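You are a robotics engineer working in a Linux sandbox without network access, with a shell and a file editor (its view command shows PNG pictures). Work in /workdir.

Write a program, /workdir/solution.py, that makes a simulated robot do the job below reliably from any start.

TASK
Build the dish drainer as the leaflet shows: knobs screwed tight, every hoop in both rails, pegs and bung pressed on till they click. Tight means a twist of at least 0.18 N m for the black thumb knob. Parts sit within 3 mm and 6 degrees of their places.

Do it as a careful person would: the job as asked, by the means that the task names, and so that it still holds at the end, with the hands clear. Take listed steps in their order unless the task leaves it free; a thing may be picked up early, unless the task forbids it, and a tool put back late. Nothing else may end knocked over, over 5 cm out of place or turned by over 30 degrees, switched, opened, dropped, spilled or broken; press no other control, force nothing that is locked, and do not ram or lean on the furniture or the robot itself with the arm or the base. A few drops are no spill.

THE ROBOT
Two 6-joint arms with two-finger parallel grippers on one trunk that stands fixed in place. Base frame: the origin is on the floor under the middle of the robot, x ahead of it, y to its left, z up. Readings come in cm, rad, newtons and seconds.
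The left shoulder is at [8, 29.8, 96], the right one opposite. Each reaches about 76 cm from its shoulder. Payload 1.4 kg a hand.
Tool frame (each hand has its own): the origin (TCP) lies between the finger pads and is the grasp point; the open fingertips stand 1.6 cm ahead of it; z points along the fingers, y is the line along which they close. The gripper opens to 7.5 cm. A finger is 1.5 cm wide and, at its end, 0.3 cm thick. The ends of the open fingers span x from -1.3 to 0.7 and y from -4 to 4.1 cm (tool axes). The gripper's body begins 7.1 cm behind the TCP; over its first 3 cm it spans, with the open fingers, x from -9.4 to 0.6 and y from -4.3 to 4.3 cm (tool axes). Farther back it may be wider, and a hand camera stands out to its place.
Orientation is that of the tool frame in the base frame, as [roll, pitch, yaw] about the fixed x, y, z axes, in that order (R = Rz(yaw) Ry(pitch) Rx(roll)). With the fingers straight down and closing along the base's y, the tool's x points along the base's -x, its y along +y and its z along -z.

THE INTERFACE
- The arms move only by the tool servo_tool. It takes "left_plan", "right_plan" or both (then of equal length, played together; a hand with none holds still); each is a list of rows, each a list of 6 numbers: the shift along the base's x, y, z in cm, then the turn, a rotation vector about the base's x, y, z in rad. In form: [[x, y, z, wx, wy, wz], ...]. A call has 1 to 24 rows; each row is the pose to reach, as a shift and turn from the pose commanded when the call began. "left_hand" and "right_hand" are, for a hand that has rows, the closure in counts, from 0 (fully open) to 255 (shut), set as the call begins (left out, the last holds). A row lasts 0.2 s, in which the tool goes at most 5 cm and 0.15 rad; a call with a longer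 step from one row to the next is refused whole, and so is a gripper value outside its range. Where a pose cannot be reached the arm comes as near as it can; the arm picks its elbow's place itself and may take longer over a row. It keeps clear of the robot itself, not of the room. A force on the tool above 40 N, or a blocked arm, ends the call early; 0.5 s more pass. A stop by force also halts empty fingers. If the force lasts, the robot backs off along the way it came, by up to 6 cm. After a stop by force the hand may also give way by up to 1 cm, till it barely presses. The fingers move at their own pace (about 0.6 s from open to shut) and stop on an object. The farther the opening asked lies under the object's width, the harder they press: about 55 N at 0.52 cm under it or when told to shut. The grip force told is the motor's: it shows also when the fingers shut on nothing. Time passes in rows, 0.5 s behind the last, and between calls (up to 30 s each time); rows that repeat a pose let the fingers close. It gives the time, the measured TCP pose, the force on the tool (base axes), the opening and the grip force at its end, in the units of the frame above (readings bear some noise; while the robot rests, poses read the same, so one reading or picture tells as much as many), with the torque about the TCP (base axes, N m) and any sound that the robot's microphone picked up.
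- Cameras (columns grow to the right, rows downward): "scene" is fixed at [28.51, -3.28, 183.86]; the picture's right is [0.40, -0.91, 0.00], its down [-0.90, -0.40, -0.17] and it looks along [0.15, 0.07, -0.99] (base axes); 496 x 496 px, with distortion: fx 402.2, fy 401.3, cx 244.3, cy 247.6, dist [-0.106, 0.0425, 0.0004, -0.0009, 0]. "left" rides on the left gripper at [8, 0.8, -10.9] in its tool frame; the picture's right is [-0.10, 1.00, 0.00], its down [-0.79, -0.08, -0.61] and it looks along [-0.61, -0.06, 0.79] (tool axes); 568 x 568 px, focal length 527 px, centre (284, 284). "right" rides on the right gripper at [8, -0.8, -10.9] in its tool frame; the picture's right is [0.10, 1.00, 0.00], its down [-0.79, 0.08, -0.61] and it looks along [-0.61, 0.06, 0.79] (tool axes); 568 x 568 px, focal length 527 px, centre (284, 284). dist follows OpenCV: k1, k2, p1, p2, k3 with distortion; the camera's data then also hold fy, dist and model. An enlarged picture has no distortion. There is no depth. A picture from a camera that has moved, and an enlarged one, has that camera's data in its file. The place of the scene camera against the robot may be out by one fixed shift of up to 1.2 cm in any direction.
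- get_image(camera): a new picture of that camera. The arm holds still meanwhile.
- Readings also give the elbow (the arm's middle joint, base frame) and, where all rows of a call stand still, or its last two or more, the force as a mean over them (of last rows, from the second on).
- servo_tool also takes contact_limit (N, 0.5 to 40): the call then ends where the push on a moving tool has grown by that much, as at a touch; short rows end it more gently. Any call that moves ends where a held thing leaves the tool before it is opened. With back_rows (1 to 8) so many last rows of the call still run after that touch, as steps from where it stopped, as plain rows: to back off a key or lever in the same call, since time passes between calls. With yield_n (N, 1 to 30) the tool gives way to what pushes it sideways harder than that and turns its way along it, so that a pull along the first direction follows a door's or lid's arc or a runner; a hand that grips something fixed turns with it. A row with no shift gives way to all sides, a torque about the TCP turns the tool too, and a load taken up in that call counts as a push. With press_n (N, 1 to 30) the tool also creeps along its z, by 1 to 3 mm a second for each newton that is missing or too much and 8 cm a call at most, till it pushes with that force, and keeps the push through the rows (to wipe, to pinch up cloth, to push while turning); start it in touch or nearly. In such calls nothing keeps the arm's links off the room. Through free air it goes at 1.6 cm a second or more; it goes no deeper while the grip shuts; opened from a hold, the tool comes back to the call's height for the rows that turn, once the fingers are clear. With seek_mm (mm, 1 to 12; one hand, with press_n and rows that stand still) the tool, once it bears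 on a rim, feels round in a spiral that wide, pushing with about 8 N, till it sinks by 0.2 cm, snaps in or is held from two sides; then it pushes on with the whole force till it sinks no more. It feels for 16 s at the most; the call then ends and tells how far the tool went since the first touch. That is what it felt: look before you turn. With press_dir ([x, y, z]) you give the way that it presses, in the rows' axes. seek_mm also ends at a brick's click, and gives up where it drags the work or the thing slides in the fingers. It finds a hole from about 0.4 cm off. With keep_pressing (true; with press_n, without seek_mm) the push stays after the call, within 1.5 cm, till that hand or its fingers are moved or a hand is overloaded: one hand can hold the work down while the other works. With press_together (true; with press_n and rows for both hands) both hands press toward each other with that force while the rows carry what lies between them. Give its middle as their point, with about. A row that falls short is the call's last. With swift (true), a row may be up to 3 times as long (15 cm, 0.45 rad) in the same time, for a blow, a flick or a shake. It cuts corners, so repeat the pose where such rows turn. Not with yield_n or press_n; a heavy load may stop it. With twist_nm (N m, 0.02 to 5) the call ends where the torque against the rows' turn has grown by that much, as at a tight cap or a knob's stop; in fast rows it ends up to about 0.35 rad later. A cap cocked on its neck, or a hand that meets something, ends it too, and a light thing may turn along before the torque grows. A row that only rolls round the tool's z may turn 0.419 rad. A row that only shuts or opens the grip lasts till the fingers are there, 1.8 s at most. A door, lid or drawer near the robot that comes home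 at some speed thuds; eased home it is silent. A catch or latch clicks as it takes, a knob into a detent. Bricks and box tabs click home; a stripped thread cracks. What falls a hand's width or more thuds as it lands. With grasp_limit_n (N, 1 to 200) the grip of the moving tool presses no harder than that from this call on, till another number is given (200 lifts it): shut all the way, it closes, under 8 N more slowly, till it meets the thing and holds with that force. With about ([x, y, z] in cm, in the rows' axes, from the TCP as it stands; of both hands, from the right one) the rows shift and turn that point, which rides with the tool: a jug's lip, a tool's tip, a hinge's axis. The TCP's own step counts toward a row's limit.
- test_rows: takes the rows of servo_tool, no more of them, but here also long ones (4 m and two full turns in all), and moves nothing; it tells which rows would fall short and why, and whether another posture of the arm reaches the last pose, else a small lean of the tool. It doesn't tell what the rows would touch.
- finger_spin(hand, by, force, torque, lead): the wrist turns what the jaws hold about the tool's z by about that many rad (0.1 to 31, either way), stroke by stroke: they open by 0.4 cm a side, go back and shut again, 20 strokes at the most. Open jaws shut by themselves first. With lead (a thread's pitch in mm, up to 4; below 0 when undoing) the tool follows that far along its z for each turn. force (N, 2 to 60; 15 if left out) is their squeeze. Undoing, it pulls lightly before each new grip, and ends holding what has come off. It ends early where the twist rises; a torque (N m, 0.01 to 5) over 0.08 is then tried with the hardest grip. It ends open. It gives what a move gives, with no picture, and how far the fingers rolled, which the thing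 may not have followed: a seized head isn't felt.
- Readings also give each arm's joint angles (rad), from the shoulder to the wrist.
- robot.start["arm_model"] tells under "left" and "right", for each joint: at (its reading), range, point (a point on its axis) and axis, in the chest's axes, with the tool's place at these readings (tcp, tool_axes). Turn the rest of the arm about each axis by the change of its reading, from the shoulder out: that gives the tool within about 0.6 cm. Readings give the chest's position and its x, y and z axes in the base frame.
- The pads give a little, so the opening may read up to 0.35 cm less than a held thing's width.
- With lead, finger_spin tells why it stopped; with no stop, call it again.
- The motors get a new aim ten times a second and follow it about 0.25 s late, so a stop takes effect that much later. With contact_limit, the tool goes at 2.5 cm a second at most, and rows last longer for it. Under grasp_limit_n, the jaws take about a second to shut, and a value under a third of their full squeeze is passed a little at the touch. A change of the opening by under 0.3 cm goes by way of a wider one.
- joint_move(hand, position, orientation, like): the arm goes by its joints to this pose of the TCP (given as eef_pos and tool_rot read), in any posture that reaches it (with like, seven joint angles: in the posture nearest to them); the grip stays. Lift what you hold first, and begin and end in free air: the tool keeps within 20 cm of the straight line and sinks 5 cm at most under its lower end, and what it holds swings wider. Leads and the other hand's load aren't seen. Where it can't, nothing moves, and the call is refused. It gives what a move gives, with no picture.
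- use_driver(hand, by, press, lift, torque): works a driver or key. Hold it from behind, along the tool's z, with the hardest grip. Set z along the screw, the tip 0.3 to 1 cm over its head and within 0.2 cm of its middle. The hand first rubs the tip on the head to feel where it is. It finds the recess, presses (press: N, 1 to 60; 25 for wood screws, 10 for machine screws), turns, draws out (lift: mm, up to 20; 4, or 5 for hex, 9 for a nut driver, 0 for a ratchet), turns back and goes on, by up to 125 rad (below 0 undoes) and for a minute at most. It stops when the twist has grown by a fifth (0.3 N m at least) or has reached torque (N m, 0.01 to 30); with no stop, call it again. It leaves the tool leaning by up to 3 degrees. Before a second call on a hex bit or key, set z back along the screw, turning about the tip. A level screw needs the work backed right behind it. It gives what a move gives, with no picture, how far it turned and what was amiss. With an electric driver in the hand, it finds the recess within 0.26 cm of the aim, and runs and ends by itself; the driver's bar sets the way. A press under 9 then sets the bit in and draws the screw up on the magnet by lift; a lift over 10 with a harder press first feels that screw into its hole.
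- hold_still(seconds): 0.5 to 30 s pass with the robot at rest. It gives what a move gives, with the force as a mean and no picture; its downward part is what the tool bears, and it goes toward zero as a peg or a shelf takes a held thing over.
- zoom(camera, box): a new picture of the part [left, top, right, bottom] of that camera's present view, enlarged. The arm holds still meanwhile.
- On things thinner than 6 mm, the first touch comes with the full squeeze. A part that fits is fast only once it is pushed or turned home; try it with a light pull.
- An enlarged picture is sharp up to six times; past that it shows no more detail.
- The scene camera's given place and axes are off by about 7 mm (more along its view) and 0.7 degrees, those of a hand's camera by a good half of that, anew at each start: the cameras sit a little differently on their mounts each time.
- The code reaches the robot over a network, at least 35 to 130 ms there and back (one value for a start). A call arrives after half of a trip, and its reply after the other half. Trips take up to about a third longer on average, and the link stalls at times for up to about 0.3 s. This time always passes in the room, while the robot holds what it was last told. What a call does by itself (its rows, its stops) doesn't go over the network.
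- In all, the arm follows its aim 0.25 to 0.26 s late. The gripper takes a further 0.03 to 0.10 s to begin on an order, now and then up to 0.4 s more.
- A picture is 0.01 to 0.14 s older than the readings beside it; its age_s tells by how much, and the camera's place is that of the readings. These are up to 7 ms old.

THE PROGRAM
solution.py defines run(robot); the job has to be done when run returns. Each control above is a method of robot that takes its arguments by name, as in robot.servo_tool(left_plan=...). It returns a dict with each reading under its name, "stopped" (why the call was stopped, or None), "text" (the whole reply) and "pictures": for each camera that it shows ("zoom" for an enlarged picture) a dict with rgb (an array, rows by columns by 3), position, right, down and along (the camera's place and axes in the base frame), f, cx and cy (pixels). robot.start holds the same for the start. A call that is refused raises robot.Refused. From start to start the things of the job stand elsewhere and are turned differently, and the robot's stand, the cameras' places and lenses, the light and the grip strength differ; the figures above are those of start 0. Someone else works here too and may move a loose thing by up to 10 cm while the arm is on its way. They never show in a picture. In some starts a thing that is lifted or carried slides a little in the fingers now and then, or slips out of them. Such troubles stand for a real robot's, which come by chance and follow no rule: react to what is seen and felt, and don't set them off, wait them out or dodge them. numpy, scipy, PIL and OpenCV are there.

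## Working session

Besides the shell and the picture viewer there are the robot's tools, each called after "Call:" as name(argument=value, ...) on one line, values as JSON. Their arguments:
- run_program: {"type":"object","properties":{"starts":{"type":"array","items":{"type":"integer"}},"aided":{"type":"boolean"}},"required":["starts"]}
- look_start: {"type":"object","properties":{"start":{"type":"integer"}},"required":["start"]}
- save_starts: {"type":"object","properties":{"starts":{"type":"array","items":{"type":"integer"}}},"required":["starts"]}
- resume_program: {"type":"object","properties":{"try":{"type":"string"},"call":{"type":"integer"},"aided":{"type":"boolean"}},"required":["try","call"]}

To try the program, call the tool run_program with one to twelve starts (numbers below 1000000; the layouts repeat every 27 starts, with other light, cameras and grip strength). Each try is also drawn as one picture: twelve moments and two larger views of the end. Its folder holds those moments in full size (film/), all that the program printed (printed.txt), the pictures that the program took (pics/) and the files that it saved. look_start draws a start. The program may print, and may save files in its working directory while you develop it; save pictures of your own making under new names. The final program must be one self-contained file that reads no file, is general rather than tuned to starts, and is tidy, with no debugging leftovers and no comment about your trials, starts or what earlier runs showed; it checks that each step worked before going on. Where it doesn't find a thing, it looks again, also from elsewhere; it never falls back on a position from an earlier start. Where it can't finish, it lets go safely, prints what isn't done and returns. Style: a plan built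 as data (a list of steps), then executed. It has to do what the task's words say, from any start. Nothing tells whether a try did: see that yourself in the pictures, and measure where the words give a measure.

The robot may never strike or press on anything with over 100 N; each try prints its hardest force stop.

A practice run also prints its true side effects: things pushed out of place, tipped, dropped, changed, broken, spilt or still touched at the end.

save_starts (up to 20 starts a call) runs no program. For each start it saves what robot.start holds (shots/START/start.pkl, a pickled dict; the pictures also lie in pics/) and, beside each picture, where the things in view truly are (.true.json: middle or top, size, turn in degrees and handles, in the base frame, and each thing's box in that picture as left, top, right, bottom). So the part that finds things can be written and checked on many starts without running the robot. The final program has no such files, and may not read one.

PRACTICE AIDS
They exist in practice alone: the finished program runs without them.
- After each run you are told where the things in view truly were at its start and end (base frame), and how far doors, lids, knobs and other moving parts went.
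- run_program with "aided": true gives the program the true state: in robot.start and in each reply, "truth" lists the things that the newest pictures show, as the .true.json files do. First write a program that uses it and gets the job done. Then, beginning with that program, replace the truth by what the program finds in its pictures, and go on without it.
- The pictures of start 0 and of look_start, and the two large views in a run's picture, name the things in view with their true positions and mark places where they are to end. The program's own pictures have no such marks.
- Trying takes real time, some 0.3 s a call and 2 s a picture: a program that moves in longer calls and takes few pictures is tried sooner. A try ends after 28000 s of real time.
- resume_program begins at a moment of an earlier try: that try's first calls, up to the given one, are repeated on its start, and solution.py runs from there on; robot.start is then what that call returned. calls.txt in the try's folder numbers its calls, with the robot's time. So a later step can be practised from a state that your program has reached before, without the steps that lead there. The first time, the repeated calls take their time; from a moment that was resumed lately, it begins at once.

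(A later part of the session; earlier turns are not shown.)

```bash
cd /workdir && cat src/e_bench.py
```

```text
# ---------------------------------------------------------------- the bench

MAT_THICKNESS = 0.7
TALLEST = 11.5
BERTH = block((-15, 36), (-12.5, 12.5), (100, 140))
STOCK = {STAND: 1, RAIL: 2, DIVIDER: 1, PEG: 3, BUNG: 1, CUP: 1, KNOB: 4, HOOP: 6}


class Match(namedtuple("Match", "likeness pose view count leaning", defaults=(1000, False))):
    """Matches in one view are ranked by how many edges speak for them."""

    @property
    def evidence(self):
        return (self.likeness - 0.35 - 0.06 * self.leaning) * self.count

    @property
    def upright(self):
        return self.pose[2, 2] > 0.99

    def __lt__(self, other):
        return self.evidence < other.evidence

    def __gt__(self, other):
        return self.evidence > other.evidence


class Thing:
    def __init__(self, shape, T):
        self.shape, self.pose = shape, T
        self.mounted = False
        self.leaning = False

    @property
    def middle(self):
        return apply(self.pose, self.shape.middle)


@lru_cache(maxsize=64)
def whole_hand(opening):
    return Shape(hand_shape(opening).solids + [WRIST, CAMERA])


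class Bench:
    """What is known of the table, and how the arms get about over it."""

    def __init__(self, robot):
        self.link = Link(robot)
        self.arms = [Arm(self.link, side) for side in ("left", "right")]
        self.at_work = None
        self.things = []
        self.furniture = {"platform": block((-30, 17), (-44, 44), (0, 90)),
                          "trunk": block((-30, 13), (-37, 37), (0, 101))}
        self.lots = np.random.default_rng(0)
        self.mat = self.table = self.area = None
        self.base = None
        self.scene_error = np.eye(4)
        self.scene_balance = np.ones(3)
        self.whole_scene = None

    def gap(self, shape, T, ignore=(), enough=3.0):
        """The least room between a shape and what is on and round the table."""
        skin = apply(T, shape.skin)
        low, high = skin.min(0) - enough, skin.max(0) + enough
        least = min([enough] + [solid.distance(skin).min() for solid in self.furniture.values()
                                if not solid.beyond(low, high)])
        back = inv(T)
        for thing in self.things:
            if least <= 0 or thing in ignore:
                continue
            at = thing.pose[:3, 3]
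            if norm(at - np.clip(at, low, high)) > thing.shape.radius:
                continue
            points = apply(back @ thing.pose, thing.shape.skin).T.copy()
            for solid in shape.solids:
                near = (abs(points - solid.middle[:, None]) < solid.half[:, None] + least).all(0)
                if near.any():
                    least = min(least, solid.distance(points.T[near]).min())
        return least

    def floor_gap(self, shape, T):
        if self.mat is None:
            return np.inf
        skin = apply(T, shape.skin)
        return (skin - self.on_ground(skin))[:, 2].min()

    def berth_gap(self, arm, tool):
        """The room between an arm's end and the place where the other arm waits."""
        y = sum(other.chain.foot[1] + other.errors[FOOT][1] for other in self.arms if other is not arm)
        points = np.r_[apply(tool, whole_hand(OPEN).corners), apply(arm.frames(tool)[3], WRIST_MOTORS.corners)]
        return BERTH.distance(points - y * Y).min()

    def arm_gap(self, arm, tool):
        moving = [(whole_hand(round(arm.opening, 1)), tool), (WRIST_MOTORS, arm.frames(tool)[3])]
        if arm.held:
            moving.append((arm.held.shape, tool @ arm.hold))
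        gaps = [min(self.gap(*each, [arm.held]), self.floor_gap(*each)) for each in moving]
        return min(self.berth_gap(arm, tool), *gaps)

    def travel(self, arm, goal, rest=3):
        """Goes to a pose by the lowest way that is clear."""
        def lifted(tool, height):
            q = arm.angles(raised(tool, max(height - tool[2, 3], 0)))
            limits = arm.chain.limits + [0.06, -0.06]
            return np.clip(np.clip(q, *limits.T), *(limits.T + arm.errors[OFFSETS]))

        def path(corners):
            poses = []
            for a, b in zip(corners, corners[1:]):
                count = int((abs(b - a) / [0.07, 0.08, 0.1, 0.1, 0.1, 0.12]).max()) + 1
                poses += [arm.placed(q) for q in np.linspace(a, b, count + 1)[1:]]
            return poses

        def wanted(tool):
            """Less than the usual room will do only next to a tight start or goal."""
            return min([2.5] + [gap + 0.3 * norm(change(end, tool) * [1, 1, 1, 8, 8, 8]) for end, gap in ends]) - 0.3

        start, ways = arm.aim, []
        ends = [(end, self.arm_gap(arm, end)) for end in (start, goal)]
        for rise in (0, 3, 6, 10, 14, 20, 28):
            height = min(start[2, 3], goal[2, 3]) + rise
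            poses = path([arm.angles(start), lifted(start, height), lifted(goal, height), arm.angles(goal)])
            gaps, wishes = np.transpose([(self.arm_gap(arm, tool), wanted(tool)) for tool in poses])
            if (gaps >= np.minimum(wishes, 0.5)).all():
                ways.append((np.maximum(wishes - gaps, 0).sum(), poses))
                if not ways[-1][0]:
                    break
        if not ways:
            raise Trouble(f"the {arm.side} arm has no clear way")
        poses = min(ways, key=lambda way: way[0])[1]
        arm.play(poses, rest)

    def park(self, arm):
        home = pose(arm.chain.foot + arm.errors[FOOT] + [16, 0, 8], downward(0, 20))
        if norm(change(arm.aim, home)) > 0.5:
            self.travel(arm, home, rest=0)

    def scene_view(self, points=None):
        """An enlarged picture from the fixed camera, of some points or of all it sees."""
        size = len(self.link.robot.start["pictures"]["scene"]["rgb"])
        box = [0, 0, size, size] if points is None else self.whole_scene.box_round(points)
        picture = self.link.picture("scene", box)
        bodies = []
        for arm in self.arms:
            bodies += whole_hand(round(arm.opening, 1)).bodies(arm.tool, 2.0)
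            bodies += [(LINK, T, 1.0) for T in arm.frames(arm.tool)[1:3]]
        return View(picture, self.scene_error @ camera_of(picture), bodies, self.scene_balance)

    def find_base(self):
        view = self.whole_scene = self.scene_view()
        places = np.array(list(itertools.product(range(30, 80), range(-35, 35), (70, 75, 80))), float)
        stances = [turn(Z * yaw * DEG) for yaw in range(0, 360, 5)]
        fits = [fit(BASE, T, [view], (1, 1, 3, 0.7, 0.7, 3)) for T in search(BASE, view, stances, places, 0.7)]
        rough = max(fits, key=lambda found: found.support).pose
        view = self.scene_view(apply(rough, circle(HALF_LENGTH + 4, 0)))
        fits = [fit(BASE, rough @ turn(Z * yaw), [view], (0.6, 0.6, 1.5, 0.5, 0.5, 1)) for yaw in (0, np.pi)]
        found = max(fits, key=lambda found: found.support)
        if found.support < 0.35:
            raise Trouble("the base is not to be seen")
        self.scene_balance = self.scene_balance * view.whitening(apply(found.pose, WHITE_FLOOR))
        level = turn(swing(found.pose[:3, 2], Z), found.pose[:3, 3])
        self.scene_error = level @ self.scene_error
        self.base = Thing(BASE, level @ found.pose)
        self.things = [self.base]
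        self.whole_scene = self.scene_view()
        x, _, z = self.base.pose[:3, 3]
        self.furniture["unseen"] = block((18, 150), (-150, 150), (0, z + TALLEST))
        self.furniture["leaflet"] = block((x + 14, 150), (-150, 150), (0, z + 35))

    def viewpoints(self, arm, targets, distance, count, lean=1.0):
        """Clear poses, drawn by lot, from which the hand camera faces one of the targets."""
        found = []
        for _ in range(40 * count):
            axes = downward(*self.lots.uniform((-110, -30, -30), (110, 40, 30)) * lean)
            target = targets[self.lots.integers(len(targets))]
            tool = pose(target - axes @ apply(arm.mount, distance * unit(Z - 0.15 * Y)), axes)
            if arm.room(tool) > 0.15 and self.arm_gap(arm, tool) > 2.5:
                found.append(tool)
            if len(found) == count:
                break
        return found

    def calibrate(self, arm):
        """Finds the errors of an arm's readings by looking at the base from many sides."""
        base, used = self.base.pose, [np.zeros(6)]
        arm.sightings = []
        for k in range(20):
            first = len(used) == 1
            targets = apply(base, [(0, 0, 0)] if first else [(0, y, 0) for y in (-13, -8, 0, 8, 13)])
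            options = self.viewpoints(arm, targets, 42 if first else (34, 38, 31)[k % 3], 25, 0.4 if first else 1)
            if not options:
                continue
            tool = max(options, key=lambda T: norm((arm.angles(T) - used) * [2, 1, 1, 1, 2, 1], axis=1).min())
            arm.set_opening((OPEN, 2.5, 5.0, 1.0)[k % 4])
            self.travel(arm, tool)
            picture = self.link.picture(arm.side)
            in_hand = View(picture, arm.mount)
            found = fit(hand_shape(round(arm.opening, 2)), np.eye(4), [in_hand],
                        np.full(6, 0.3 if first else 0.08), frame=pose(in_hand.eye))
            if found.support > 0.5:
                arm.note(None, inv(found.pose) @ in_hand.camera, found.information, 0.05)
                arm.calibrate()
            view = arm.view(picture)
            doubt = np.array([1, 1, 1, 2, 2, 2]) * max(1.2 - 0.2 * len(used), 0.3)
            guesses = [base]
            if len(used) < 4:
                places = base[:3, 3] + list(itertools.product(range(-10, 11), range(-10, 11), (-4, -2, 0, 2, 4)))
                stances = [pose(rotation=rot(Z * yaw * DEG) @ base[:3, :3]) for yaw in range(-9, 10, 3)]
                guesses += search(BASE, view, stances, places, 0.7)
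            fits = [fit(BASE, T, [view], doubt, frame=pose(view.eye)) for T in guesses]
            fits = [fit(BASE, found.pose, [view], doubt / 2, frame=pose(view.eye)) for found in fits]
            found = max(fits, key=lambda found: (found.support - 0.2) * found.count)
            if found.support > 0.45:
                arm.note(arm.reading, base @ inv(found.pose) @ view.camera, found.information, 0.06)
                used.append(arm.angles(tool))
                if first:
                    arm.balance = arm.balance * view.whitening(apply(found.pose, WHITE_FLOOR))
                if (arm.calibrate() < 6)[[s[0] is not None for s in arm.sightings]].sum() >= 12:
                    break
        else:
            raise Trouble(f"the {arm.side} arm could not be calibrated")
        arm.set_opening(OPEN)

    def shift_base(self, T):
        """Takes a new pose for the base and for all that is mounted on it."""
        motion = T @ inv(self.base.pose)
        for thing in self.things:
            if thing.mounted or thing is self.base:
                thing.pose = motion @ thing.pose

    def level_base(self):
        T = self.base.pose
        self.shift_base(pose([*T[:2, 3], self.table + MAT_THICKNESS], rot(Z * math.atan2(T[1, 0], T[0, 0]))))

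    def assembly(self):
        """The base with its rails, and the bodies that may hide them."""
        members = [self.base] + [rail for rail in self.all_of(RAIL) if rail.mounted]
        shape = Assembly([(thing.shape, inv(self.base.pose) @ thing.pose) for thing in members])
        return shape, self.bodies(*members)

    def refind_base(self, view):
        """Looks for the base anywhere near its last place; tells whether it was there."""
        self.level_base()
        shape, bodies = self.assembly()
        T = self.base.pose
        stances = [pose(rotation=rot(Z * yaw * DEG) @ T[:3, :3]) for yaw in range(-24, 25, 2)]
        fits = [fit(shape, guess, [view], (0.5, 0.5, 0.15, 0.2, 0.2, 1.5), bodies)
                for guess in search(shape, view, stances, grid(T[:3, 3], 12, 12, 0.6), 0.5)]
        found = max(fits, key=lambda found: (found.support - 0.2) * found.count)
        if found.support > 0.45:
            self.shift_base(found.pose)
            self.level_base()
        return found.support > 0.45

    def find_fixture(self, shape, places, rotation=np.eye(3)):
        view = self.whole_scene
        stances = [pose(rotation=rot(Z * yaw * DEG) @ rotation) for yaw in range(-30, 31, 2)]
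        fits = [fit(shape, T, [view], (1, 1, 1e-3, 1e-3, 1e-3, 2)) for T in search(shape, view, stances, places, 0.8)]
        return max(fits, key=lambda found: found.support)

    def find_mat(self):
        """Takes the table, and the walls round it, from where the mat lies."""
        base = self.base.pose
        found = self.find_fixture(MAT, grid(base[:3, 3], 20, 25, 1.0), base[:3, :3])
        if found.support < 0.4:
            raise Trouble("the mat is not to be seen")
        self.table = base[2, 3] - MAT_THICKNESS
        self.mat = Solid(apply(found.pose, MAT.solids[0].points))
        (near, right, _), (far, left, _) = self.mat.points.min(0), self.mat.points.max(0)
        self.furniture["wall"] = block((-50, 150), (right - 99, right - 18), (0, 200))
        self.area = np.array([(near - 4, right - 19), (far + 18, left + 19)])

    def find_leaflet(self):
        behind = np.r_[self.mat.points[:, 0].max() + 9, self.mat.middle[1], self.table]
        found = self.find_fixture(LEAFLET, grid(behind, 10, 40, 1.0))
        if found.support > 0.4:
            self.furniture["leaflet"] = Solid(apply(found.pose, LEAFLET.solids[0].points))

    def inside_mat(self, points):
        return -self.mat.distance(np.c_[points[:, :2], np.full(len(points), self.table - 20)])

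    def on_ground(self, points):
        """The points brought down onto the table, the mat or the base."""
        z = self.table + MAT_THICKNESS * (self.inside_mat(points) > 0)
        in_base = (abs(apply(inv(self.base.pose), points)[:, :2]) < (HALF_WIDTH, HALF_LENGTH)).all(1)
        return np.c_[points[:, :2], np.where(in_base, self.base.pose[2, 3] + FLOOR, z)]

    def bodies(self, *but):
        return [(self.furniture["leaflet"], np.eye(4), 0.5)] + [
            body for thing in self.things if thing not in but
            for body in thing.shape.bodies(thing.pose, -0.15 if thing is self.base else 0.15)]

    def in_sight(self, view, points, bodies):
        return view.shows(points) & ~hidden(view.eye, points, view.hidden_by + bodies)

    def match(self, part, guess, view, bodies, slack, lean=0.02):
        """Fits a part to a view; the likeness, from 0 to 1, counts outline and colour.

        Shifting or turning may move the part's sides by slack, and tilting by lean.
        """
        if self.in_sight(view, apply(guess, part.inner), bodies).mean() < 0.2:
            return Match(0.0, guess, view)
        turns = np.array([lean, lean, slack]) / np.sqrt(guess[:3, :3] ** 2 @ part.leverage ** 2) / DEG
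        found = fit(part, guess, [view], (slack, slack, min(slack, 0.3), *turns), bodies,
                    pose(apply(guess, part.middle)))
        inner = apply(found.pose, part.inner)
        seen = self.in_sight(view, inner, bodies)
        coloured = view.has_colour(part.colour, inner)[seen].sum() / max(seen.sum(), 1)
        likeness = found.support * min(coloured / 0.85, 1) * min(seen.mean() / 0.45, 0.8 + 0.2 * seen.mean())
        usual = guess[2, :3] @ part.rests[0][2, :3] > 0.8
        return Match(likeness * (1.0 if usual else 0.95), found.pose, view, found.count)

    def spot(self, part, view, places, bodies, keep=4, lean=0.02):
        """The best matches for a part at rest on one of the places."""
        places = self.on_ground(places)
        places = places[((places[:, :2] > self.area[0]) & (places[:, :2] < self.area[1])).all(1)]
        middles = [places + apply(rest, part.middle) for rest in part.rests]
        places = places[np.any([view.has_colour(part.colour, middle) for middle in middles], axis=0)]
        places = places[self.in_sight(view, places + apply(part.rests[0], part.middle), bodies)]
        if not len(places):
            return []
        slack = 0.3 + part.radius / 80
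        guesses = [guess for k, rest in enumerate(part.rests)
                   for guess in search(part, view, part.stances(rest, 2 * slack), places, slack, 2 if k else keep)]
        return [self.match(part, guess, view, bodies, slack, lean) for guess in guesses]

    def all_of(self, part):
        return [thing for thing in self.things if thing.shape is part]

    def missing(self):
        return [part for part, count in STOCK.items() if len(self.all_of(part)) < count]

    def vacant(self, part, T, but=None):
        """Whether a part could be there without passing through a known thing."""
        inner = apply(T, part.inner)
        inside = [solid.distance(apply(inv(at), inner)) < 0 for solid, at, _ in self.bodies(but)]
        within = [solid.distance(apply(inv(T) @ thing.pose, thing.shape.skin)).min()
                  for thing in self.things if thing is not but for solid in part.solids]
        return np.any(inside, axis=0).mean() < 0.15 and min(within) > -0.9

    def take_stock(self, views, leads, bar):
        """Adds the missing things that the newest view and one from elsewhere agree on."""
        places = grid(np.r_[self.area.mean(0), self.table], *np.ptp(self.area, axis=0) / 2, 0.5)

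        def agreement(matches):
            best = max(matches)
            others = [m.likeness for m in matches if norm(m.view.eye - best.view.eye) > 8]
            return min(best.likeness, max(others, default=0) + 0.1)

        for part in STOCK:
            if part not in self.missing() or (part in (RAIL, HOOP) and not self.all_of(STAND)):
                continue
            bodies = self.bodies()
            for matches in leads[part]:
                matches.append(self.match(part, max(matches).pose, views[-1], bodies, 0.4, 0.2))
            for new in self.spot(part, views[-1], places, bodies, 3 + 2 * STOCK[part], 0.2):
                if new.likeness > 0.4 and self.vacant(part, new.pose):
                    leads[part].append([new] + [self.match(part, new.pose, view, bodies, 0.4, 0.2) for view in views[:-1]])
            for matches in sorted(leads[part], key=agreement, reverse=True):
                T = max(matches, key=lambda m: m.likeness - norm(m.view.eye - m.pose[:3, 3]) / 300).pose
                if agreement(matches) > bar and part in self.missing() and self.vacant(part, T):
                    self.things.append(Thing(part, T))
                    if part is STAND:
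                        self.things += [Thing(HOOP, T @ slot) for slot in STAND_SLOTS]

    def sweep(self, near):
        """Views of the table, first from the fixed camera, then by hand wherever least was seen."""
        cells = grid(np.r_[self.area.mean(0), self.table + 2], *np.ptp(self.area, axis=0) / 2, 3.0)
        cells = cells[self.furniture["leaflet"].distance(cells) > 0]
        if near is None:
            away = np.maximum(-self.inside_mat(cells), 0)
            tiles = grid(np.r_[self.mat.middle[:2] + [4, 0], self.table], 14, 42, 28)
        else:
            away = np.maximum(norm(cells[:, :2] - near[:2], axis=1) - 8, 0)
            tiles = [np.r_[near[:2], self.table]]
        weights = 1 / (1 + (away / 6) ** 2)
        for middle in tiles:
            yield self.scene_view(middle + circle(24, 3))
        while True:
            options = []
            for arm in self.arms:
                targets = self.lots.choice(cells, 40, p=weights / weights.sum())
                for tool in self.viewpoints(arm, targets, self.lots.uniform(32, 44), 12):
                    blank = arm.foresight(tool)
                    shown = blank.shows(cells, 30) & self.in_sight(blank, cells, self.bodies())
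                    options.append((shown * np.minimum(48 / norm(cells - blank.eye, axis=1), 1) ** 3, arm, tool))
            shown, arm, tool = max(options, key=lambda option: option[0] @ weights)
            weights = weights * (1 - 0.8 * shown)
            self.call_on(arm)
            self.travel(arm, tool)
            yield arm.look()

    def survey(self, near=None):
        """Looks round, from above all things, until nothing is missing."""
        self.call_on(None)
        self.furniture["unseen"] = block((18, 150), (-150, 150), (0, self.table + TALLEST))
        views, leads = [], {part: [] for part in STOCK}
        try:
            for view in itertools.islice(self.sweep(near), 30):
                views.append(view)
                self.take_stock(views, leads, max(0.74 - 0.012 * len(views), 0.45))
                view.cues.clear()
                if not self.missing():
                    return
        finally:
            del self.furniture["unseen"]
        raise Trouble(f"a {self.missing()[0].name} is not to be found")

    def call_on(self, arm):
        """Gets every other arm out of the way, first the one that has been at work."""
        for other in sorted(self.arms, key=lambda other: other is not self.at_work):
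            if other is not arm:
                self.park(other)
        self.at_work = arm
```

```bash
cd /workdir && cat src/f_handling.py
```

```text
# ---------------------------------------------------------------- handling

HOVER = 4.5
FOOTPRINT = Shape([block((-HALF_WIDTH, HALF_WIDTH), (-HALF_LENGTH, HALF_LENGTH), (-1, RIM))])
PROBE = Shape([lathe([(0.5, 0), (0.5, 1.5)])])
Move = namedtuple("Move", "cost arm grip opening start end")


class Handler(Bench):
    """Looks at loose things closely, picks them up and puts them down."""

    def nearest_arm(self, point):
        return min(self.arms, key=lambda arm: norm(point[:2] - arm.chain.foot[:2]))

    def loose(self, part=None):
        return [thing for thing in self.things if thing.shape not in (BASE, STAND)
                and not thing.mounted and part in (None, thing.shape)]

    def close_view(self, points, distance, bodies, unlike=None):
        """A slanting view from a hand that shows the most of the points, unlike another view."""
        middle = points.mean(0)
        arm = self.nearest_arm(middle)
        self.call_on(arm)
        if arm.opening < OPEN - 0.3:
            arm.set_opening(OPEN)

        def merit(tool):
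            view = arm.foresight(tool)
            shown = (view.shows(points, 25) & self.in_sight(view, points, bodies)).mean()
            slant = min(angle(view.eye - middle, Z), 50 * DEG)
            apart = min(angle(view.eye - middle, unlike.eye - middle), 60 * DEG) if unlike else 0
            return 3 * shown + slant + 2 * apart - 0.15 * norm(arm.angles(tool) - arm.angles(arm.aim))

        for farther in (0, 5, 10, 20):
            options = self.viewpoints(arm, [middle], distance + farther, 20)
            if options:
                self.travel(arm, max(options, key=merit))
                return arm.look()
        raise Trouble("there is no place to look from")

    def lose(self, thing):
        """Forgets where a thing was, looks for it afresh and ends the present attempt."""
        self.things.remove(thing)
        self.survey(thing.middle)
        raise Trouble(f"the {thing.shape.name} was not where it had been")

    def readings(self, thing, view):
        """Matches for a thing round its last place: lying flat, and leaning on something."""
        part, bodies = thing.shape, self.bodies(thing)
        flat = self.spot(part, view, grid(thing.middle, 2.4, 2.4, 0.3), bodies)
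        best = max(flat, default=Match(0.0, thing.pose, view))
        leaning = [self.match(part, thing.pose, view, bodies, 0.3, 0.15)]
        if max(best, *leaning).likeness < 0.75 or not best.upright:
            upright = max((found for found in flat if found.upright), default=best)
            guesses = [thing.pose, best.pose] + [upright.pose] * (upright is not best)
            for guess, axis in itertools.product(guesses, circle(1, 0, count=6)):
                tilt = turn(axis * min(0.55 / part.leverage[0], 0.45), apply(guess, part.middle))
                leaning.append(self.match(part, tilt @ guess, view, bodies, 0.3, 0.2))
        leaning = [self.match(part, found.pose, view, bodies, 0.1, 0.1) for found in sorted(leaning)[-6:]]
        matches = flat + [found._replace(leaning=True) for found in leaning]
        best = max(matches)
        if best.likeness < (0.8 if part.colour else 0.5):
            elsewhere = [found for found in self.spot(part, view, grid(thing.middle, 12, 12, 0.5), bodies, 6, 0.1)
                         if found.likeness > best.likeness + 0.05 and found.evidence > 0.7 * best.evidence
                         and self.vacant(part, found.pose, thing)]
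            if elsewhere:
                return [max(elsewhere)]
        return matches

    def cross_check(self, thing, firsts, seconds):
        """Of the readings in two views, the way of lying that fits both best."""
        part, bodies = thing.shape, self.bodies(thing)

        def seen_like(found, anchor):
            shift = apply(anchor.pose, part.middle) - apply(found.pose, part.middle)
            again = self.match(part, pose(shift) @ found.pose, anchor.view, bodies, 0.35, 0.02 + 0.05 * found.leaning)
            return again._replace(leaning=found.leaning)

        pairs = []
        for found in sorted(firsts)[-10:] + sorted(seconds)[-10:]:
            first = seen_like(seen_like(found, max(seconds)), max(firsts))
            pairs.append((first, seen_like(first, max(seconds))))
        return max(pairs, key=lambda pair: pair[0].evidence + pair[1].evidence)[1]

    def examine(self, thing):
        """Finds out just how a thing lies; unless it plainly stands upright, from two sides."""
        part, view, earlier = thing.shape, None, None
        for _ in range(4):
            before = thing.middle
            view = self.close_view(apply(thing.pose, part.inner), 20 + 1.2 * part.radius, self.bodies(thing), view)
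            matches = self.readings(thing, view)
            found = max(matches)
            if found.likeness < 0.4:
                continue
            moved = norm(apply(found.pose, part.middle) - before) > 2.4
            if earlier and not moved:
                found = self.cross_check(thing, earlier, matches)
            thing.pose, thing.leaning = found.pose, found.leaning
            if not moved and (earlier or found.upright and found.likeness > 0.6):
                return
            earlier = matches
        self.lose(thing)

    def track(self, thing, view, slack):
        """Follows a thing as the hand comes nearer."""
        if thing.mounted:
            self.track_base(view, apply(inv(self.base.pose), thing.pose[:3, 3]))
        lean, bodies = slack / 2 if thing.leaning else 0.015, self.bodies(thing)
        found = self.match(thing.shape, thing.pose, view, bodies, slack, lean)
        if found.likeness < 0.6:
            rough = self.match(thing.shape, thing.pose, view, bodies, 3 * slack, lean)
            other = self.match(thing.shape, rough.pose, view, bodies, slack, lean)
            if other.likeness > found.likeness + 0.1:
                found = other
        if found.likeness > 0.25:
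            thing.pose = found.pose
        elif self.in_sight(view, apply(thing.pose, thing.shape.inner), bodies).mean() > 0.3 and not thing.mounted:
            raise Trouble(f"the {thing.shape.name} has moved")

    def reach(self, arm, thing, grip, poses, opening, rise=HOVER, ignore=()):
        """Of some poses of a thing, the one where a grip is easiest, and its cost."""
        hand, options = whole_hand(round(opening, 1)), []
        for T in poses:
            tool = T @ grip.tool
            if tool[2, 2] > -0.25 or (hand.corners @ tool[2, :3]).min() + tool[2, 3] < self.table + 0.1:
                continue
            if (room := arm.room(tool)) > 0.06 and (room := min(room, arm.room(raised(tool, rise)))) > 0.06:
                options.append((0.3 / room + 0.2 * abs(arm.angles(tool)[5]), T, tool))
        best = (np.inf, None)
        for cost, T, tool in sorted(options, key=lambda option: option[0]):
            if cost < best[0] - 0.3 and self.floor_gap(hand, tool) > 0.1 and self.gap(hand, tool, ignore, 0.3) > 0.25:
                gap = min(self.gap(hand, backed(tool, h), ignore) for h in (0, 1.5, 3, HOVER))
                if gap > 0.25 and self.berth_gap(arm, raised(tool, rise)) > 0.5:
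                    sights = apply(T, [grip.point, grip.point * [1, 1, 0.2]])
                    cost += 1 / gap + 2 * hidden((tool @ arm.mount)[:3, 3], sights, self.bodies(thing, self.base)).sum()
                    best = min(best, (cost, T), key=lambda option: option[0])
        return best

    def holds(self, thing, grips, arms):
        """Moves without an end: the ways in which a thing can be gripped where it lies, best first."""
        part, found = thing.shape, []
        gap = self.floor_gap(part, thing.pose)
        starts = part.alike(raised(thing.pose, -max(gap, -0.4) if gap < 0.3 else 0))
        for grip, arm in itertools.product(grips, arms):
            for opening in (min(grip.width + 2.0, OPEN), grip.width + 1.0):
                cost, start = self.reach(arm, thing, grip, starts, opening)
                if start is not None:
                    found.append(Move(grip.cost + cost, arm, grip, opening, pose(thing.pose[:3, 3], start[:3, :3]), None))
                    break
        return sorted(found, key=lambda move: move.cost)

    def plan_move(self, thing, holds, ends, rise=HOVER):
        """The best move that takes a thing, by one of some holds, to one of some poses; or None."""
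        best = None
        for hold in holds:
            if best and hold.cost > best.cost - 1:
                break
            cost, end = self.reach(hold.arm, thing, hold.grip, ends, hold.grip.width + 1.0, rise, [thing])
            if end is not None and (not best or hold.cost + cost < best.cost):
                best = hold._replace(cost=hold.cost + cost, end=end)
        return best

    def grasp(self, thing, move):
        arm, grip = move.arm, move.grip
        thing.pose = move.start
        self.call_on(arm)
        arm.set_opening(move.opening)
        self.travel(arm, backed(thing.pose @ grip.tool, HOVER))
        self.track(thing, arm.look(), 0.25)
        tool = thing.pose @ grip.tool
        arm.play([backed(tool, HOVER)] * 2 + between(backed(tool, HOVER), backed(tool, 0.3), 0.5), rest=3)
        self.track(thing, arm.look(), 0.1)
        arm.line(thing.pose @ grip.tool, 0.2, rest=1)
        arm.set_opening(0)
        hold = inv(arm.tool) @ thing.pose
        point = apply(hold, grip.point)
        hold = pose(-Y * point[1]) @ turn(swing((hold @ grip.tool)[:3, 1], Y), point) @ hold
        arm.held, arm.hold, arm.grip = thing, hold, grip
        if not arm.gripping:
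            raise Trouble(f"the fingers missed the {thing.shape.name}")

    def pick(self, thing, move):
        self.grasp(thing, move)
        move.arm.line(raised(move.arm.tool, HOVER), 0.4 if thing.shape is HOOP else 0.8)

    def check_hold(self, arm, view):
        """Measures where the held thing is in the fingers; tells whether it was seen."""
        thing, tool = arm.held, arm.tool
        if not arm.gripping:
            raise Trouble(f"the {thing.shape.name} has slipped out")
        frame = tool @ pose(apply(arm.hold, arm.grip.point))
        sway = 8 if thing.shape is HOOP else 1
        spread = np.array([0.04, 0.02, 0.04, 0.1 * sway, 0.4, 0.1])
        found = None
        for wide in (1, [8, 1, 8, 4, 12, 2], [20, 2, 20, 5, 30, 4]):
            other = fit(thing.shape, tool @ arm.hold, [view], spread * wide, self.bodies(thing), frame)
            if not found or other.support > found.support + 0.06 + 5 / (found.count + 1):
                found = other
        if found.support < 0.25 and found.count > 30:
            return False
        thing.pose, arm.hold = found.pose, inv(tool) @ found.pose
        return True

    def let_go(self, arm):
        thing, arm.held = arm.held, None
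        if not thing.mounted:
            thing.pose = arm.tool @ arm.hold
        arm.set_opening(min(arm.grip.width + 1.0, OPEN))
        arm.line(backed(arm.aim, HOVER), 0.6, rest=2)

    def put_down(self, arm, end):
        """Sets the held thing down by sight or, if it is not seen, by touch."""
        self.travel(arm, raised(end @ inv(arm.hold), 3.0))
        if self.check_hold(arm, arm.look()):
            tool = end @ inv(arm.hold)
            near = raised(tool, 0.6)
            arm.play(between(arm.aim, near, 0.6) + between(near, raised(tool, -0.15), 0.2), rest=1)
        else:
            arm.press(3, rest=15)
        self.let_go(arm)

    def free_places(self, thing, rotation, near, within, keep_out=()):
        """Places with room round them, nearest first: for each, the poses that fit there."""
        part, standing = thing.shape, thing.shape.standing(rotation)
        low, high = self.mat.points[:, :2].min(0) - [0, 15], self.mat.points[:, :2].max(0) + [0, 16]
        footprint = apply(standing, part.inner[::len(part.inner) // 20 + 1] / 0.75 - part.middle / 3)
        footprint = (footprint[:, None] + circle(1.0, 0, count=4)).reshape(-1, 3)
        turns = [turn(Z * yaw * DEG) for yaw in range(0, 360, 15)]
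        footprints = np.vstack([apply(T, footprint) for T in turns])
        places, taken = self.on_ground(grid(near, within, within, 1.5)), []
        places = places[((places[:, :2] > low) & (places[:, :2] < high)).all(1)]
        for place in places[np.argsort(norm(places[:, :2] - near[:2], axis=1))]:
            if any(norm(place - other) < 4 for other in taken) or self.gap(PROBE, pose(place), [thing]) < 2.0:
                continue
            under = self.on_ground(footprints + place)
            fine = (under[:, 2] == place[2]) & ((under[:, :2] > low) & (under[:, :2] < high)).all(1)
            for solid in keep_out:
                fine &= solid.distance(footprints + place) > 0
            poses = [pose(place) @ T @ standing for T in itertools.compress(turns, fine.reshape(len(turns), -1).all(1))]
            poses = [T for T in poses if self.gap(part, T, [thing], 2.0) == 2.0]
            if poses:
                taken.append(place)
                yield poses + [T @ turn(Z * np.pi) for T in poses if rotation[2, 2] < 0.999]

    def carry(self, thing, holds, places):
        """Takes a thing to the first of some places that it can be taken to; tells whether there was one."""
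        for ends in itertools.islice(places, 16 if holds else 0):
            if move := self.plan_move(thing, holds, ends):
                self.pick(thing, move)
                self.put_down(move.arm, move.end)
                return True
        return False

    def can_right(self, arm, thing, T):
        """Whether a thing that lay so could be gripped steeply enough to be stood up."""
        return any(self.reach(arm, thing, grip, [T, T @ turn(Z * np.pi)], grip.width + 1, ignore=[thing])[0] < np.inf
                   for grip in thing.shape.grips if 40 < abs(grip.pitch) < 55)

    def set_aside(self, thing, keep_out=()):
        """Moves a thing to a handy place, upright if that can be done, else a step toward it."""
        part, arm = thing.shape, self.nearest_arm(thing.middle)
        tilt, holds = angle(thing.pose[:3, 2], Z), self.holds(thing, part.grips, self.arms)
        for rest in part.rests:
            new_tilt = angle(rest[:3, 2], Z)
            if new_tilt > tilt + 0.6:
                break
            for rotation in [rest[:3, :3]] + (part.leans if new_tilt < 0.1 < tilt - 0.5 else []):
                places = (ends for ends in self.free_places(thing, rotation, arm.chain.foot + 36 * X, 36, keep_out)
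                          if new_tilt < tilt - 0.3 or norm(apply(ends[0], part.middle) - thing.middle) > 2)
                if 1 < new_tilt < 2:
                    places = ([T for T in ends if self.can_right(arm, thing, T)] for ends in places)
                if self.carry(thing, holds, places):
                    return True
        return False

    def shift(self, thing, keep_out=()):
        """Sets a thing aside or, if it is hemmed in, one of its neighbours."""
        if self.set_aside(thing, keep_out):
            return
        around = lathe([(15, 0), (15, 200)], *thing.middle[:2])
        for other in sorted(self.in_lane(around, self.loose()), key=lambda other: norm(other.middle - thing.middle)):
            if other is not thing and other.shape is not HOOP:
                self.examine(other)
                if self.set_aside(other, [*keep_out, around]):
                    return
        raise Trouble(f"the {thing.shape.name} cannot be gripped where it lies")

    def lane(self, shape, T, way):
        """The room that a shape sweeps on its way, with some to spare."""
        points = apply(T, shape.corners)
        points = points[ConvexHull(points).vertices, None] + np.r_[circle(2.2, -1, count=8), circle(2.2, 20, count=8)]
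        return Solid(np.r_[points, points + way].reshape(-1, 3))

    def in_lane(self, lane, things):
        return [thing for thing in things if lane.distance(apply(thing.pose, thing.shape.points)).min() < 0]

    def working_place(self):
        """Where the base should stand so that a hand can turn straight above each stud."""
        base = self.base.pose
        front = self.mat.points[:, 0].min()

        def cost(goal):
            way = goal - base[:3, 3]
            lane = self.lane(FOOTPRINT, base, way)
            studs = apply(base, [(*stud, 0) for stud in STUDS]) + way
            far = max(min(norm((stud - arm.frames(arm.aim)[0, :3, 3])[:2]) for arm in self.arms) for stud in studs)
            overhang = front + 0.5 - (apply(base, [(*post, 0) for post in STUDS + PINS]) + way)[:, 0].min()
            cramped = 17.5 - abs(studs[:, 1] - self.all_of(STAND)[0].middle[1]).min()
            return (0.3 * max(far - 43.5, 0) ** 2 + 2 * max(overhang, 0) ** 2 + 0.2 * max(overhang + 3, 0)
                    + 0.25 * max(cramped, 0) + 0.15 * norm(way) + min(norm(way), 0.7) + len(self.in_lane(lane, self.loose()))
                    + 99 * len(self.in_lane(lane, self.all_of(STAND))))

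        return min(grid(base[:3, 3] - 10 * X, 12, 18, 1.0), key=cost)

    def rim_grip(self, way):
        """The arm and the grip for sliding the base, where the pull runs through its middle."""
        base = self.base.pose
        half = np.array([HALF_WIDTH, HALF_LENGTH]) - 0.2
        point = (way @ base[:3, :3])[:2]
        across = np.argmax(abs(point) / half)
        point *= half[across] / abs(point[across])
        options = []
        for aside, yaw, roll, arm in itertools.product((0, -2, 2, -4, 4), (0, 180), (0, -7, 7), self.arms):
            at = point.copy()
            at[1 - across] = np.clip(at[1 - across] + aside, 3 - half[1 - across], half[1 - across] - 3)
            for grip in pinches((*at, RIM - 0.4), 0.4, 0.25, abs(aside) + abs(roll), yaw + 90 - 90 * across, roll)[22:27]:
                cost, _ = self.reach(arm, self.base, grip, [base], 2.4)
                if cost < np.inf and arm.room(pose(way) @ base @ grip.tool) > 0.1:
                    lane = self.lane(whole_hand(2.4), base @ grip.tool, way)
                    options.append((cost + grip.cost + 3 * len(self.in_lane(lane, self.loose())), arm, grip, lane))
        if not options:
            raise Trouble("the rim of the base is out of reach")
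        return min(options, key=lambda option: option[0])[1:]

    def pull_base(self, arm, grip, way):
        self.call_on(arm)
        arm.set_opening(2.4)
        self.travel(arm, raised(self.base.pose @ grip.tool, HOVER))
        self.track_base(arm.look(), grip.point, 3.0)
        tool = self.base.pose @ grip.tool
        arm.line(raised(tool, 1.0), 0.7, rest=2)
        arm.line(tool, 0.3, rest=2)
        arm.set_opening(0)
        if not 0.15 < arm.opening < 0.8:
            raise Trouble("the fingers missed the rim")
        end = pose(way) @ tool
        for force in (3, 4.5, 6, 8):
            left = (end[:3, 3] - arm.tool[:3, 3]) @ unit(way)
            if left > 0.6:
                path = between(pose(-left * unit(way)) @ end, end, 0.6)
                arm.play([arm.pushing(T, force * unit(way)) for T in path], rest=2)
        arm.line(arm.tool, 0.6)
        self.shift_base(pose((arm.tool - tool)[:3, 3]) @ self.base.pose)
        self.level_base()
        arm.set_opening(2.0)
        arm.line(raised(arm.aim, HOVER))

    def track_base(self, view, point, doubt=1.0):
        """Measures the base against the hand, most exactly round a point of the base."""
        shape, bodies = self.assembly()
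        base = self.base.pose
        about = apply(base, point)
        guess = turn(swing(base[:3, 2], Z), about) @ base
        spread = np.array([0.12 * doubt, 0.12 * doubt, 0.08 + 0.04 * doubt, 0.4, 0.4, 0.3 * doubt])
        frame = pose(about, guess[:3, :3])
        found = fit(shape, guess, [view], spread, bodies, frame)
        if found.support < 0.7:
            others = [fit(shape, guess @ pose(Y * along), [view], (0.6, 0.25, *spread[2:5], 2), bodies, frame)
                      for along in (-1.5, -1, -0.5, 0, 0.5, 1, 1.5)]
            other = fit(shape, max(others, key=lambda each: each.support).pose, [view], spread, bodies, frame)
            if other.support > found.support + 0.04:
                found = other
        if found.support < 0.35:
            raise Trouble("the base has moved")
        self.shift_base(found.pose)

    def check_base(self):
        """Finds the base again, by hand or else with the fixed camera."""
        for _ in range(2):
            if self.refind_base(self.close_view(apply(self.base.pose, BASE.skin[::9]), 38, [])):
                return
            self.call_on(None)
            self.refind_base(self.scene_view(apply(self.base.pose, circle(32, 0))))
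        raise Trouble("the base is not to be found")

    def clear_way(self, way):
        """Sets aside what the base or the hand would run into; returns the arm and its grip."""
        lanes = [self.lane(FOOTPRINT, self.base.pose, way)]
        for _ in range(20):
            blocking = self.in_lane(lanes[0], self.loose())
            if not blocking:
                arm, grip, lane = self.rim_grip(way)
                lanes[1:] = [lane]
                blocking = self.in_lane(lane, self.loose())
                if not blocking:
                    return arm, grip
            thing = max(blocking, key=lambda thing: thing.shape.radius)
            self.examine(thing)
            if any(self.in_lane(lane, [thing]) for lane in lanes):
                self.shift(thing, lanes)
        raise Trouble("the way of the base cannot be cleared")

    def bring_base_near(self):
        for _ in range(3):
            way = self.working_place() - self.base.pose[:3, 3]
            if norm(way) < 1.2:
                return
            self.pull_base(*self.clear_way(way), way)
            self.check_base()
```

```bash
cd /workdir && cat src/g_building.py
```

```text
# ---------------------------------------------------------------- building

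# A seat is a part's place on the base. At entry above it the part meets its guides with
# its feet (points of the part); it is then laid down, screwed or clicked on.
Seat = namedtuple("Seat", "part pose entry fasten feet", defaults=([(0, 0, 0)],))
RAIL_TOP = FLOOR + 2.0
SEATS = (
    [Seat(RAIL, pose((x, 5.5, FLOOR), rot(Z * 90 * DEG)), STUD_TOP - FLOOR, "lay", [11.5 * X, -11.5 * X])
     for x in (5, -5)]
    + [Seat(KNOB, pose((*stud, RAIL_TOP)), STUD_TOP - RAIL_TOP, "screw") for stud in STUDS]
    + [Seat(BUNG, pose((*DRAIN, DRAIN_TOP - 0.86)), 0.86, "click")]
    + [Seat(HOOP, pose((0, 5.5 + y, FLOOR)), 2.0, "lay", [5 * X, -5 * X]) for y in HOOP_HOLES]
    + [Seat(CUP, pose((*RING, FLOOR)), RING_TOP - FLOOR, "lay")]
    + [Seat(DIVIDER, pose((*RING, FLOOR + 0.2)), 7.8, "lay")]
    + [Seat(PEG, pose((*pin, FLOOR)), PIN_TOP - FLOOR, "click") for pin in PINS]
)
KNOB_CLEARANCE = 0.4  # the hand turns a knob as if it stood this much higher, clear of the rail
TIGHT = 0.42  # N m as read, which includes the friction of the wrist
STEEPEST = {"lay": 23, "screw": 0, "click": 15}  # the most pitch, in degrees, of a grip that mounts a part
SEATED = {"lay": 0.4, "screw": 0.25, "click": 0.25}  # the most that a seated part may seem to stand proud


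class Builder(Handler):
    """Puts the parts on the base."""

    def find_bench(self):
        self.furniture["unseen"] = block((18, 150), (-150, 150), (0, 88))
        self.call_on(None)
        self.find_base()
        self.find_mat()
        self.find_leaflet()

    def calibrate_arms(self):
        for arm in self.arms:
            self.call_on(arm)
            self.calibrate(arm)

    def plan_mount(self, thing, seat):
        place = self.base.pose @ seat.pose
        arms = [self.nearest_arm(place[:3, 3])] if seat.fasten == "screw" else self.arms
        grips = [grip for grip in seat.part.grips if abs(grip.pitch) <= STEEPEST[seat.fasten]]
        return self.plan_move(thing, self.holds(thing, grips, arms), seat.part.alike(place), seat.entry + 3)

    def relay_places(self, thing, seat):
        """Free places between the arms from which a thing could be mounted."""
        middle = min(apply(self.base.pose, np.outer(np.arange(-15, 16), Y)), key=lambda point: abs(point[1]))
        for ends in itertools.islice(self.free_places(thing, np.eye(3), middle, 18), 24):
            now, thing.pose = thing.pose, ends[0]
            move = self.plan_mount(thing, seat)
            thing.pose = now
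            if move:
                yield ends

    def fetch(self, seat):
        """Picks up a part in a grip that can mount it, first putting it where that is possible."""
        arm = self.nearest_arm((self.base.pose @ seat.pose)[:3, 3])
        for _ in range(6):
            thing = min(self.loose(seat.part), key=lambda thing: norm((thing.middle - arm.chain.foot)[:2]))
            self.examine(thing)
            if move := self.plan_mount(thing, seat):
                self.pick(thing, move)
                return move
            holds = [] if self.nearest_arm(thing.middle) is arm else self.holds(thing, seat.part.grips, self.arms)
            if not self.carry(thing, holds, self.relay_places(thing, seat)):
                self.shift(thing)
        raise Trouble(f"the {seat.part.name} cannot be gripped as it has to be")

    def above(self, arm, seat, height):
        """The tool's pose that holds the part so high above its seat."""
        return self.base.pose @ raised(seat.pose, height) @ inv(arm.hold)

    def standoff(self, arm, seat):
        """Where the feet of the held part are, seen from their places."""
        return apply(inv(self.base.pose @ seat.pose) @ arm.tool @ arm.hold, seat.feet) - seat.feet

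    def sight(self, arm, seat, doubt=1.0):
        """Measures the held part and the base in one picture; returns the part's height."""
        view = arm.look()
        if not self.check_hold(arm, view) and not arm.held.mounted:
            raise Trouble(f"the {seat.part.name} is not seen in the fingers")
        self.track_base(view, seat.pose[:3, 3], doubt)
        return self.standoff(arm, seat)[:, 2].max()

    def enter(self, arm, seat):
        """Tries to get the part onto its guides; tells whether it went."""
        if seat.fasten == "click":
            return self.snap(arm, 22, seek_mm=4) or self.sight(arm, seat) < seat.entry - 0.5
        arm.line(self.above(arm, seat, seat.entry - 0.8), 0.3, rest=1)
        return self.standoff(arm, seat)[:, 2].max() < seat.entry - 0.35

    def insert(self, arm, seat):
        """Brings the held part over its seat and onto its guides."""
        if seat.fasten == "screw":
            seat = self.stroke(arm, seat)[0]
        self.travel(arm, self.above(arm, seat, seat.entry + 3))
        self.sight(arm, seat, 2.0)
        if norm(rotvec(arm.hold @ arm.grip.tool)) > 15 * DEG:
            raise Trouble(f"the {seat.part.name} has turned in the fingers")
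        for _ in range(5):
            arm.line(self.above(arm, seat, seat.entry + 0.7), 0.5, rest=3)
            self.sight(arm, seat)
            arm.line(self.above(arm, seat, seat.entry + 0.3), 0.2, rest=3)
            if self.enter(arm, seat):
                arm.held.mounted = True
                return
        raise Trouble(f"the {seat.part.name} does not go in")

    def lay(self, arm, seat):
        arm.line(self.above(arm, seat, -0.1), 0.3)
        for force, options in ((3, {}), (8, {}), (10, {"seek_mm": 3})):
            arm.press(force, **options)
            if self.sight(arm, seat) < 0.2:
                return
        arm.held.mounted = False
        raise Trouble(f"the {seat.part.name} does not go down")

    def snap(self, arm, force, **options):
        """Presses; tells whether a click was heard."""
        self.link.heard = ""
        arm.press(force, **options)
        return "snap" in self.link.heard or "click" in self.link.heard

    def click(self, arm, seat):
        if "snap" in self.link.heard or "click" in self.link.heard:
            return
        if not (self.snap(arm, 30, rest=15) or self.sight(arm, seat) < 0.15):
            arm.held.mounted = False
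            raise Trouble(f"the {seat.part.name} does not click")

    def stroke(self, arm, seat):
        """The longest clockwise row of seats through which the hand can turn a knob."""
        rows, hand = [[]], whole_hand(5.4)
        for yaw in np.arange(0, 4 * np.pi, 0.14):
            turned = seat._replace(pose=seat.pose @ turn(-Z * yaw))
            tool = self.above(arm, turned, 0.2)
            if min(arm.room(tool), arm.room(raised(tool, 4))) > 0.06 and self.gap(hand, tool, [arm.held]) > 0.25:
                rows[-1].append(turned)
            else:
                rows.append([])
        row = max(rows, key=len)
        if len(row) < 5:
            raise Trouble("there is no room to turn the knob")
        return row

    def height(self, thing, seat, view):
        """How far above its seat a part sits on its guides, or None if it is not seen there."""
        self.track_base(view, seat.pose[:3, 3])
        thing.pose = self.base.pose @ seat.pose
        fits = [fit(seat.part, raised(thing.pose, h), [view], (0.04, 0.04, 0.3, 0.7, 0.7, 0.5), self.bodies(thing))
                for h in (0, min(seat.entry, 1.2) / 2)]
        found = fits[int(fits[1].support > fits[0].support + 0.03)]
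        return (inv(thing.pose) @ found.pose)[2, 3] if found.support > 0.35 else None

    def regrip(self, arm, row):
        """Turns the open hand back along a row and takes the knob again; returns the knob's height."""
        arm.set_opening(5.4)
        arm.hold = inv(arm.grip.tool)
        arm.play([self.above(arm, seat, KNOB_CLEARANCE) for seat in row[::2][::-1]], rest=3, swift=True)
        height = self.height(arm.held, row[0], arm.look())
        if height is None:
            raise Trouble("the knob is not on its stud")
        if norm(self.standoff(arm, row[0]) - Z * KNOB_CLEARANCE) > 0.25:
            arm.line(self.above(arm, row[0], KNOB_CLEARANCE), rest=2)
        arm.set_opening(0)
        if not arm.gripping:
            raise Trouble("the fingers missed the knob")
        return height

    def ahead(self, arm, row, height):
        """The tool's poses along what is left of a row."""
        tools = [self.above(arm, seat, height) for seat in row]
        return tools[np.argmin([norm(change(arm.aim, tool)[3:]) for tool in tools]) + 1:]

    def tighten(self, arm, row):
        """Turns on by little until the knob is tight; tells whether the row sufficed."""
        for tool in self.ahead(arm, row, KNOB_CLEARANCE):
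            arm.play([tool], rest=2)
            if arm.read("torque")[2] > TIGHT:
                return True
        return False

    def screw(self, arm, seat):
        """Turns a knob down stroke by stroke; each stroke draws the loose base back to where it stood."""
        anchor = self.base.pose @ seat.pose
        arm.play(self.ahead(arm, self.stroke(arm, seat), 0.2)[:24], twist_nm=0.25)
        arm.hold = inv(arm.grip.tool)
        row = self.stroke(arm, seat)
        for _ in range(500 // len(row)):
            height = self.regrip(arm, row)
            drift = change(anchor, self.base.pose @ seat.pose)[:3] * [1, 1, 0]
            tools = [pose(-np.clip(drift, -0.4, 0.4)) @ tool for tool in self.ahead(arm, row, KNOB_CLEARANCE)]
            if height > 0.2:
                arm.play(tools[1::2], swift=True)
            elif arm.play(tools[:24], twist_nm=0.15) and self.tighten(arm, row):
                return
        raise Trouble("the knob does not get tight")

    def inspect(self, thing, seat, view=None):
        """The height of a part that was left on its guides; a doubtful one is seen from more sides."""
        heights = []
        for k in range(3):
            if k or not view:
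                points = apply(thing.pose, seat.part.inner)
                view = self.close_view(points, 20 + seat.part.radius, self.bodies(thing), view)
            height = self.height(thing, seat, view)
            self.level_base()
            if height is not None:
                heights.append(height)
                if height < SEATED[seat.fasten] or len(heights) > 1:
                    break
        if not heights:
            thing.mounted = False
            raise Trouble(f"the {seat.part.name} is not in its place")
        return heights[-1]

    def occupant(self, seat):
        """The part that an earlier attempt left on a seat, if any."""
        place = (self.base.pose @ seat.pose)[:3, 3]
        return next((thing for thing in self.all_of(seat.part)
                     if thing.mounted and norm((thing.pose[:3, 3] - place)[:2]) < 1.4), None)

    def mount(self, seat):
        if thing := self.occupant(seat):
            height = self.inspect(thing, seat)
            thing.pose = raised(self.base.pose @ seat.pose, height)
            move = self.plan_mount(thing, seat)
            if not move:
                raise Trouble(f"the {seat.part.name} cannot be gripped again")
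            self.grasp(thing, move)
        else:
            move = self.fetch(seat)
        arm, thing, seat = move.arm, move.arm.held, seat._replace(pose=inv(self.base.pose) @ move.end)
        self.link.heard = ""
        if not thing.mounted:
            self.insert(arm, seat)
        getattr(self, seat.fasten)(arm, seat)
        self.let_go(arm)
        if self.inspect(thing, seat, arm.look()) > SEATED[seat.fasten]:
            raise Trouble(f"the {seat.part.name} stands too high")

    def lift_clear(self, arm):
        for _ in range(5):
            higher = (raised if arm.held else backed)(arm.tool, 2.5)
            if arm is self.at_work and self.arm_gap(arm, arm.tool) < 2.0 and arm.room(higher) > 0.02:
                arm.line(higher, 0.6)

    def stow(self, arm):
        """Puts what the hand holds on any free place."""
        thing, grip = arm.held, arm.grip._replace(tool=inv(arm.hold))
        for rest in thing.shape.rests:
            places = self.free_places(thing, rest[:3, :3], arm.chain.foot + 34 * X, 36)
            if thing.shape is HOOP:
                slots = [self.all_of(STAND)[0].pose @ slot for slot in STAND_SLOTS]
                places = itertools.chain(([slot] for slot in slots if self.vacant(HOOP, slot, thing)), places)
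            for ends in itertools.islice(places, 20):
                _, end = self.reach(arm, thing, grip, [T for end in ends for T in thing.shape.alike(end)],
                                    grip.width + 1.0, ignore=[thing])
                if end is not None:
                    return self.put_down(arm, end)
        raise Trouble(f"there is no place for the {thing.shape.name}")

    def free_hands(self):
        """Gets the hands empty and clear; returns the things that they have lost."""
        lost = []
        for arm in self.arms:
            if arm.held and (arm.held.mounted or not arm.gripping):
                if not arm.held.mounted:
                    lost.append(arm.held)
                    T = arm.tool @ arm.hold
                    arm.held.pose = raised(T, -self.floor_gap(arm.held.shape, T))
                arm.held = None
            if not arm.held and arm.read("grasp_force") > 3:
                arm.set_opening(min(arm.opening + 1.0, OPEN))
            self.lift_clear(arm)
            if arm.held:
                self.stow(arm)
        return lost

    def recover(self):
        """Finds out how things stand after a failed attempt."""
        lost = self.free_hands()
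        if self.all_of(STAND):
            self.check_base()
            if self.missing():
                self.survey()
            for thing in lost:
                self.examine(thing)

    def withdraw(self):
        self.free_hands()
        self.call_on(None)

    def attempt(self, step):
        """Carries out a step, trying again after a trouble; tells whether it is done."""
        for tries in range(5):
            try:
                if tries:
                    self.recover()
                step.action(self, *step.arguments)
                return True
            except Trouble as trouble:
                print(f"{step.name}: {trouble}")
        return False


# ---------------------------------------------------------------- the plan

Step = namedtuple("Step", "name action arguments", defaults=((),))
WITHDRAW = Step("take the hands away", Builder.withdraw)
PLAN = [
    Step("find the base and the table", Builder.find_bench),
    Step("calibrate the arms", Builder.calibrate_arms),
    Step("find the parts", Builder.survey),
    Step("bring the base within reach", Builder.bring_base_near),
    *(Step(f"mount {part.name} {number}", Builder.mount, (seat,))
      for part, seats in itertools.groupby(SEATS, key=lambda seat: seat.part)
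      for number, seat in enumerate(seats, 1)),
    WITHDRAW,
]


def run(robot):
    builder = Builder(robot)
    for done, step in enumerate(PLAN):
        if not builder.attempt(step):
            builder.attempt(WITHDRAW)
            print("Not done:", ", ".join(step.name for step in PLAN[done:-1] or [step]))
            return
    print("The dish drainer is built.")
```

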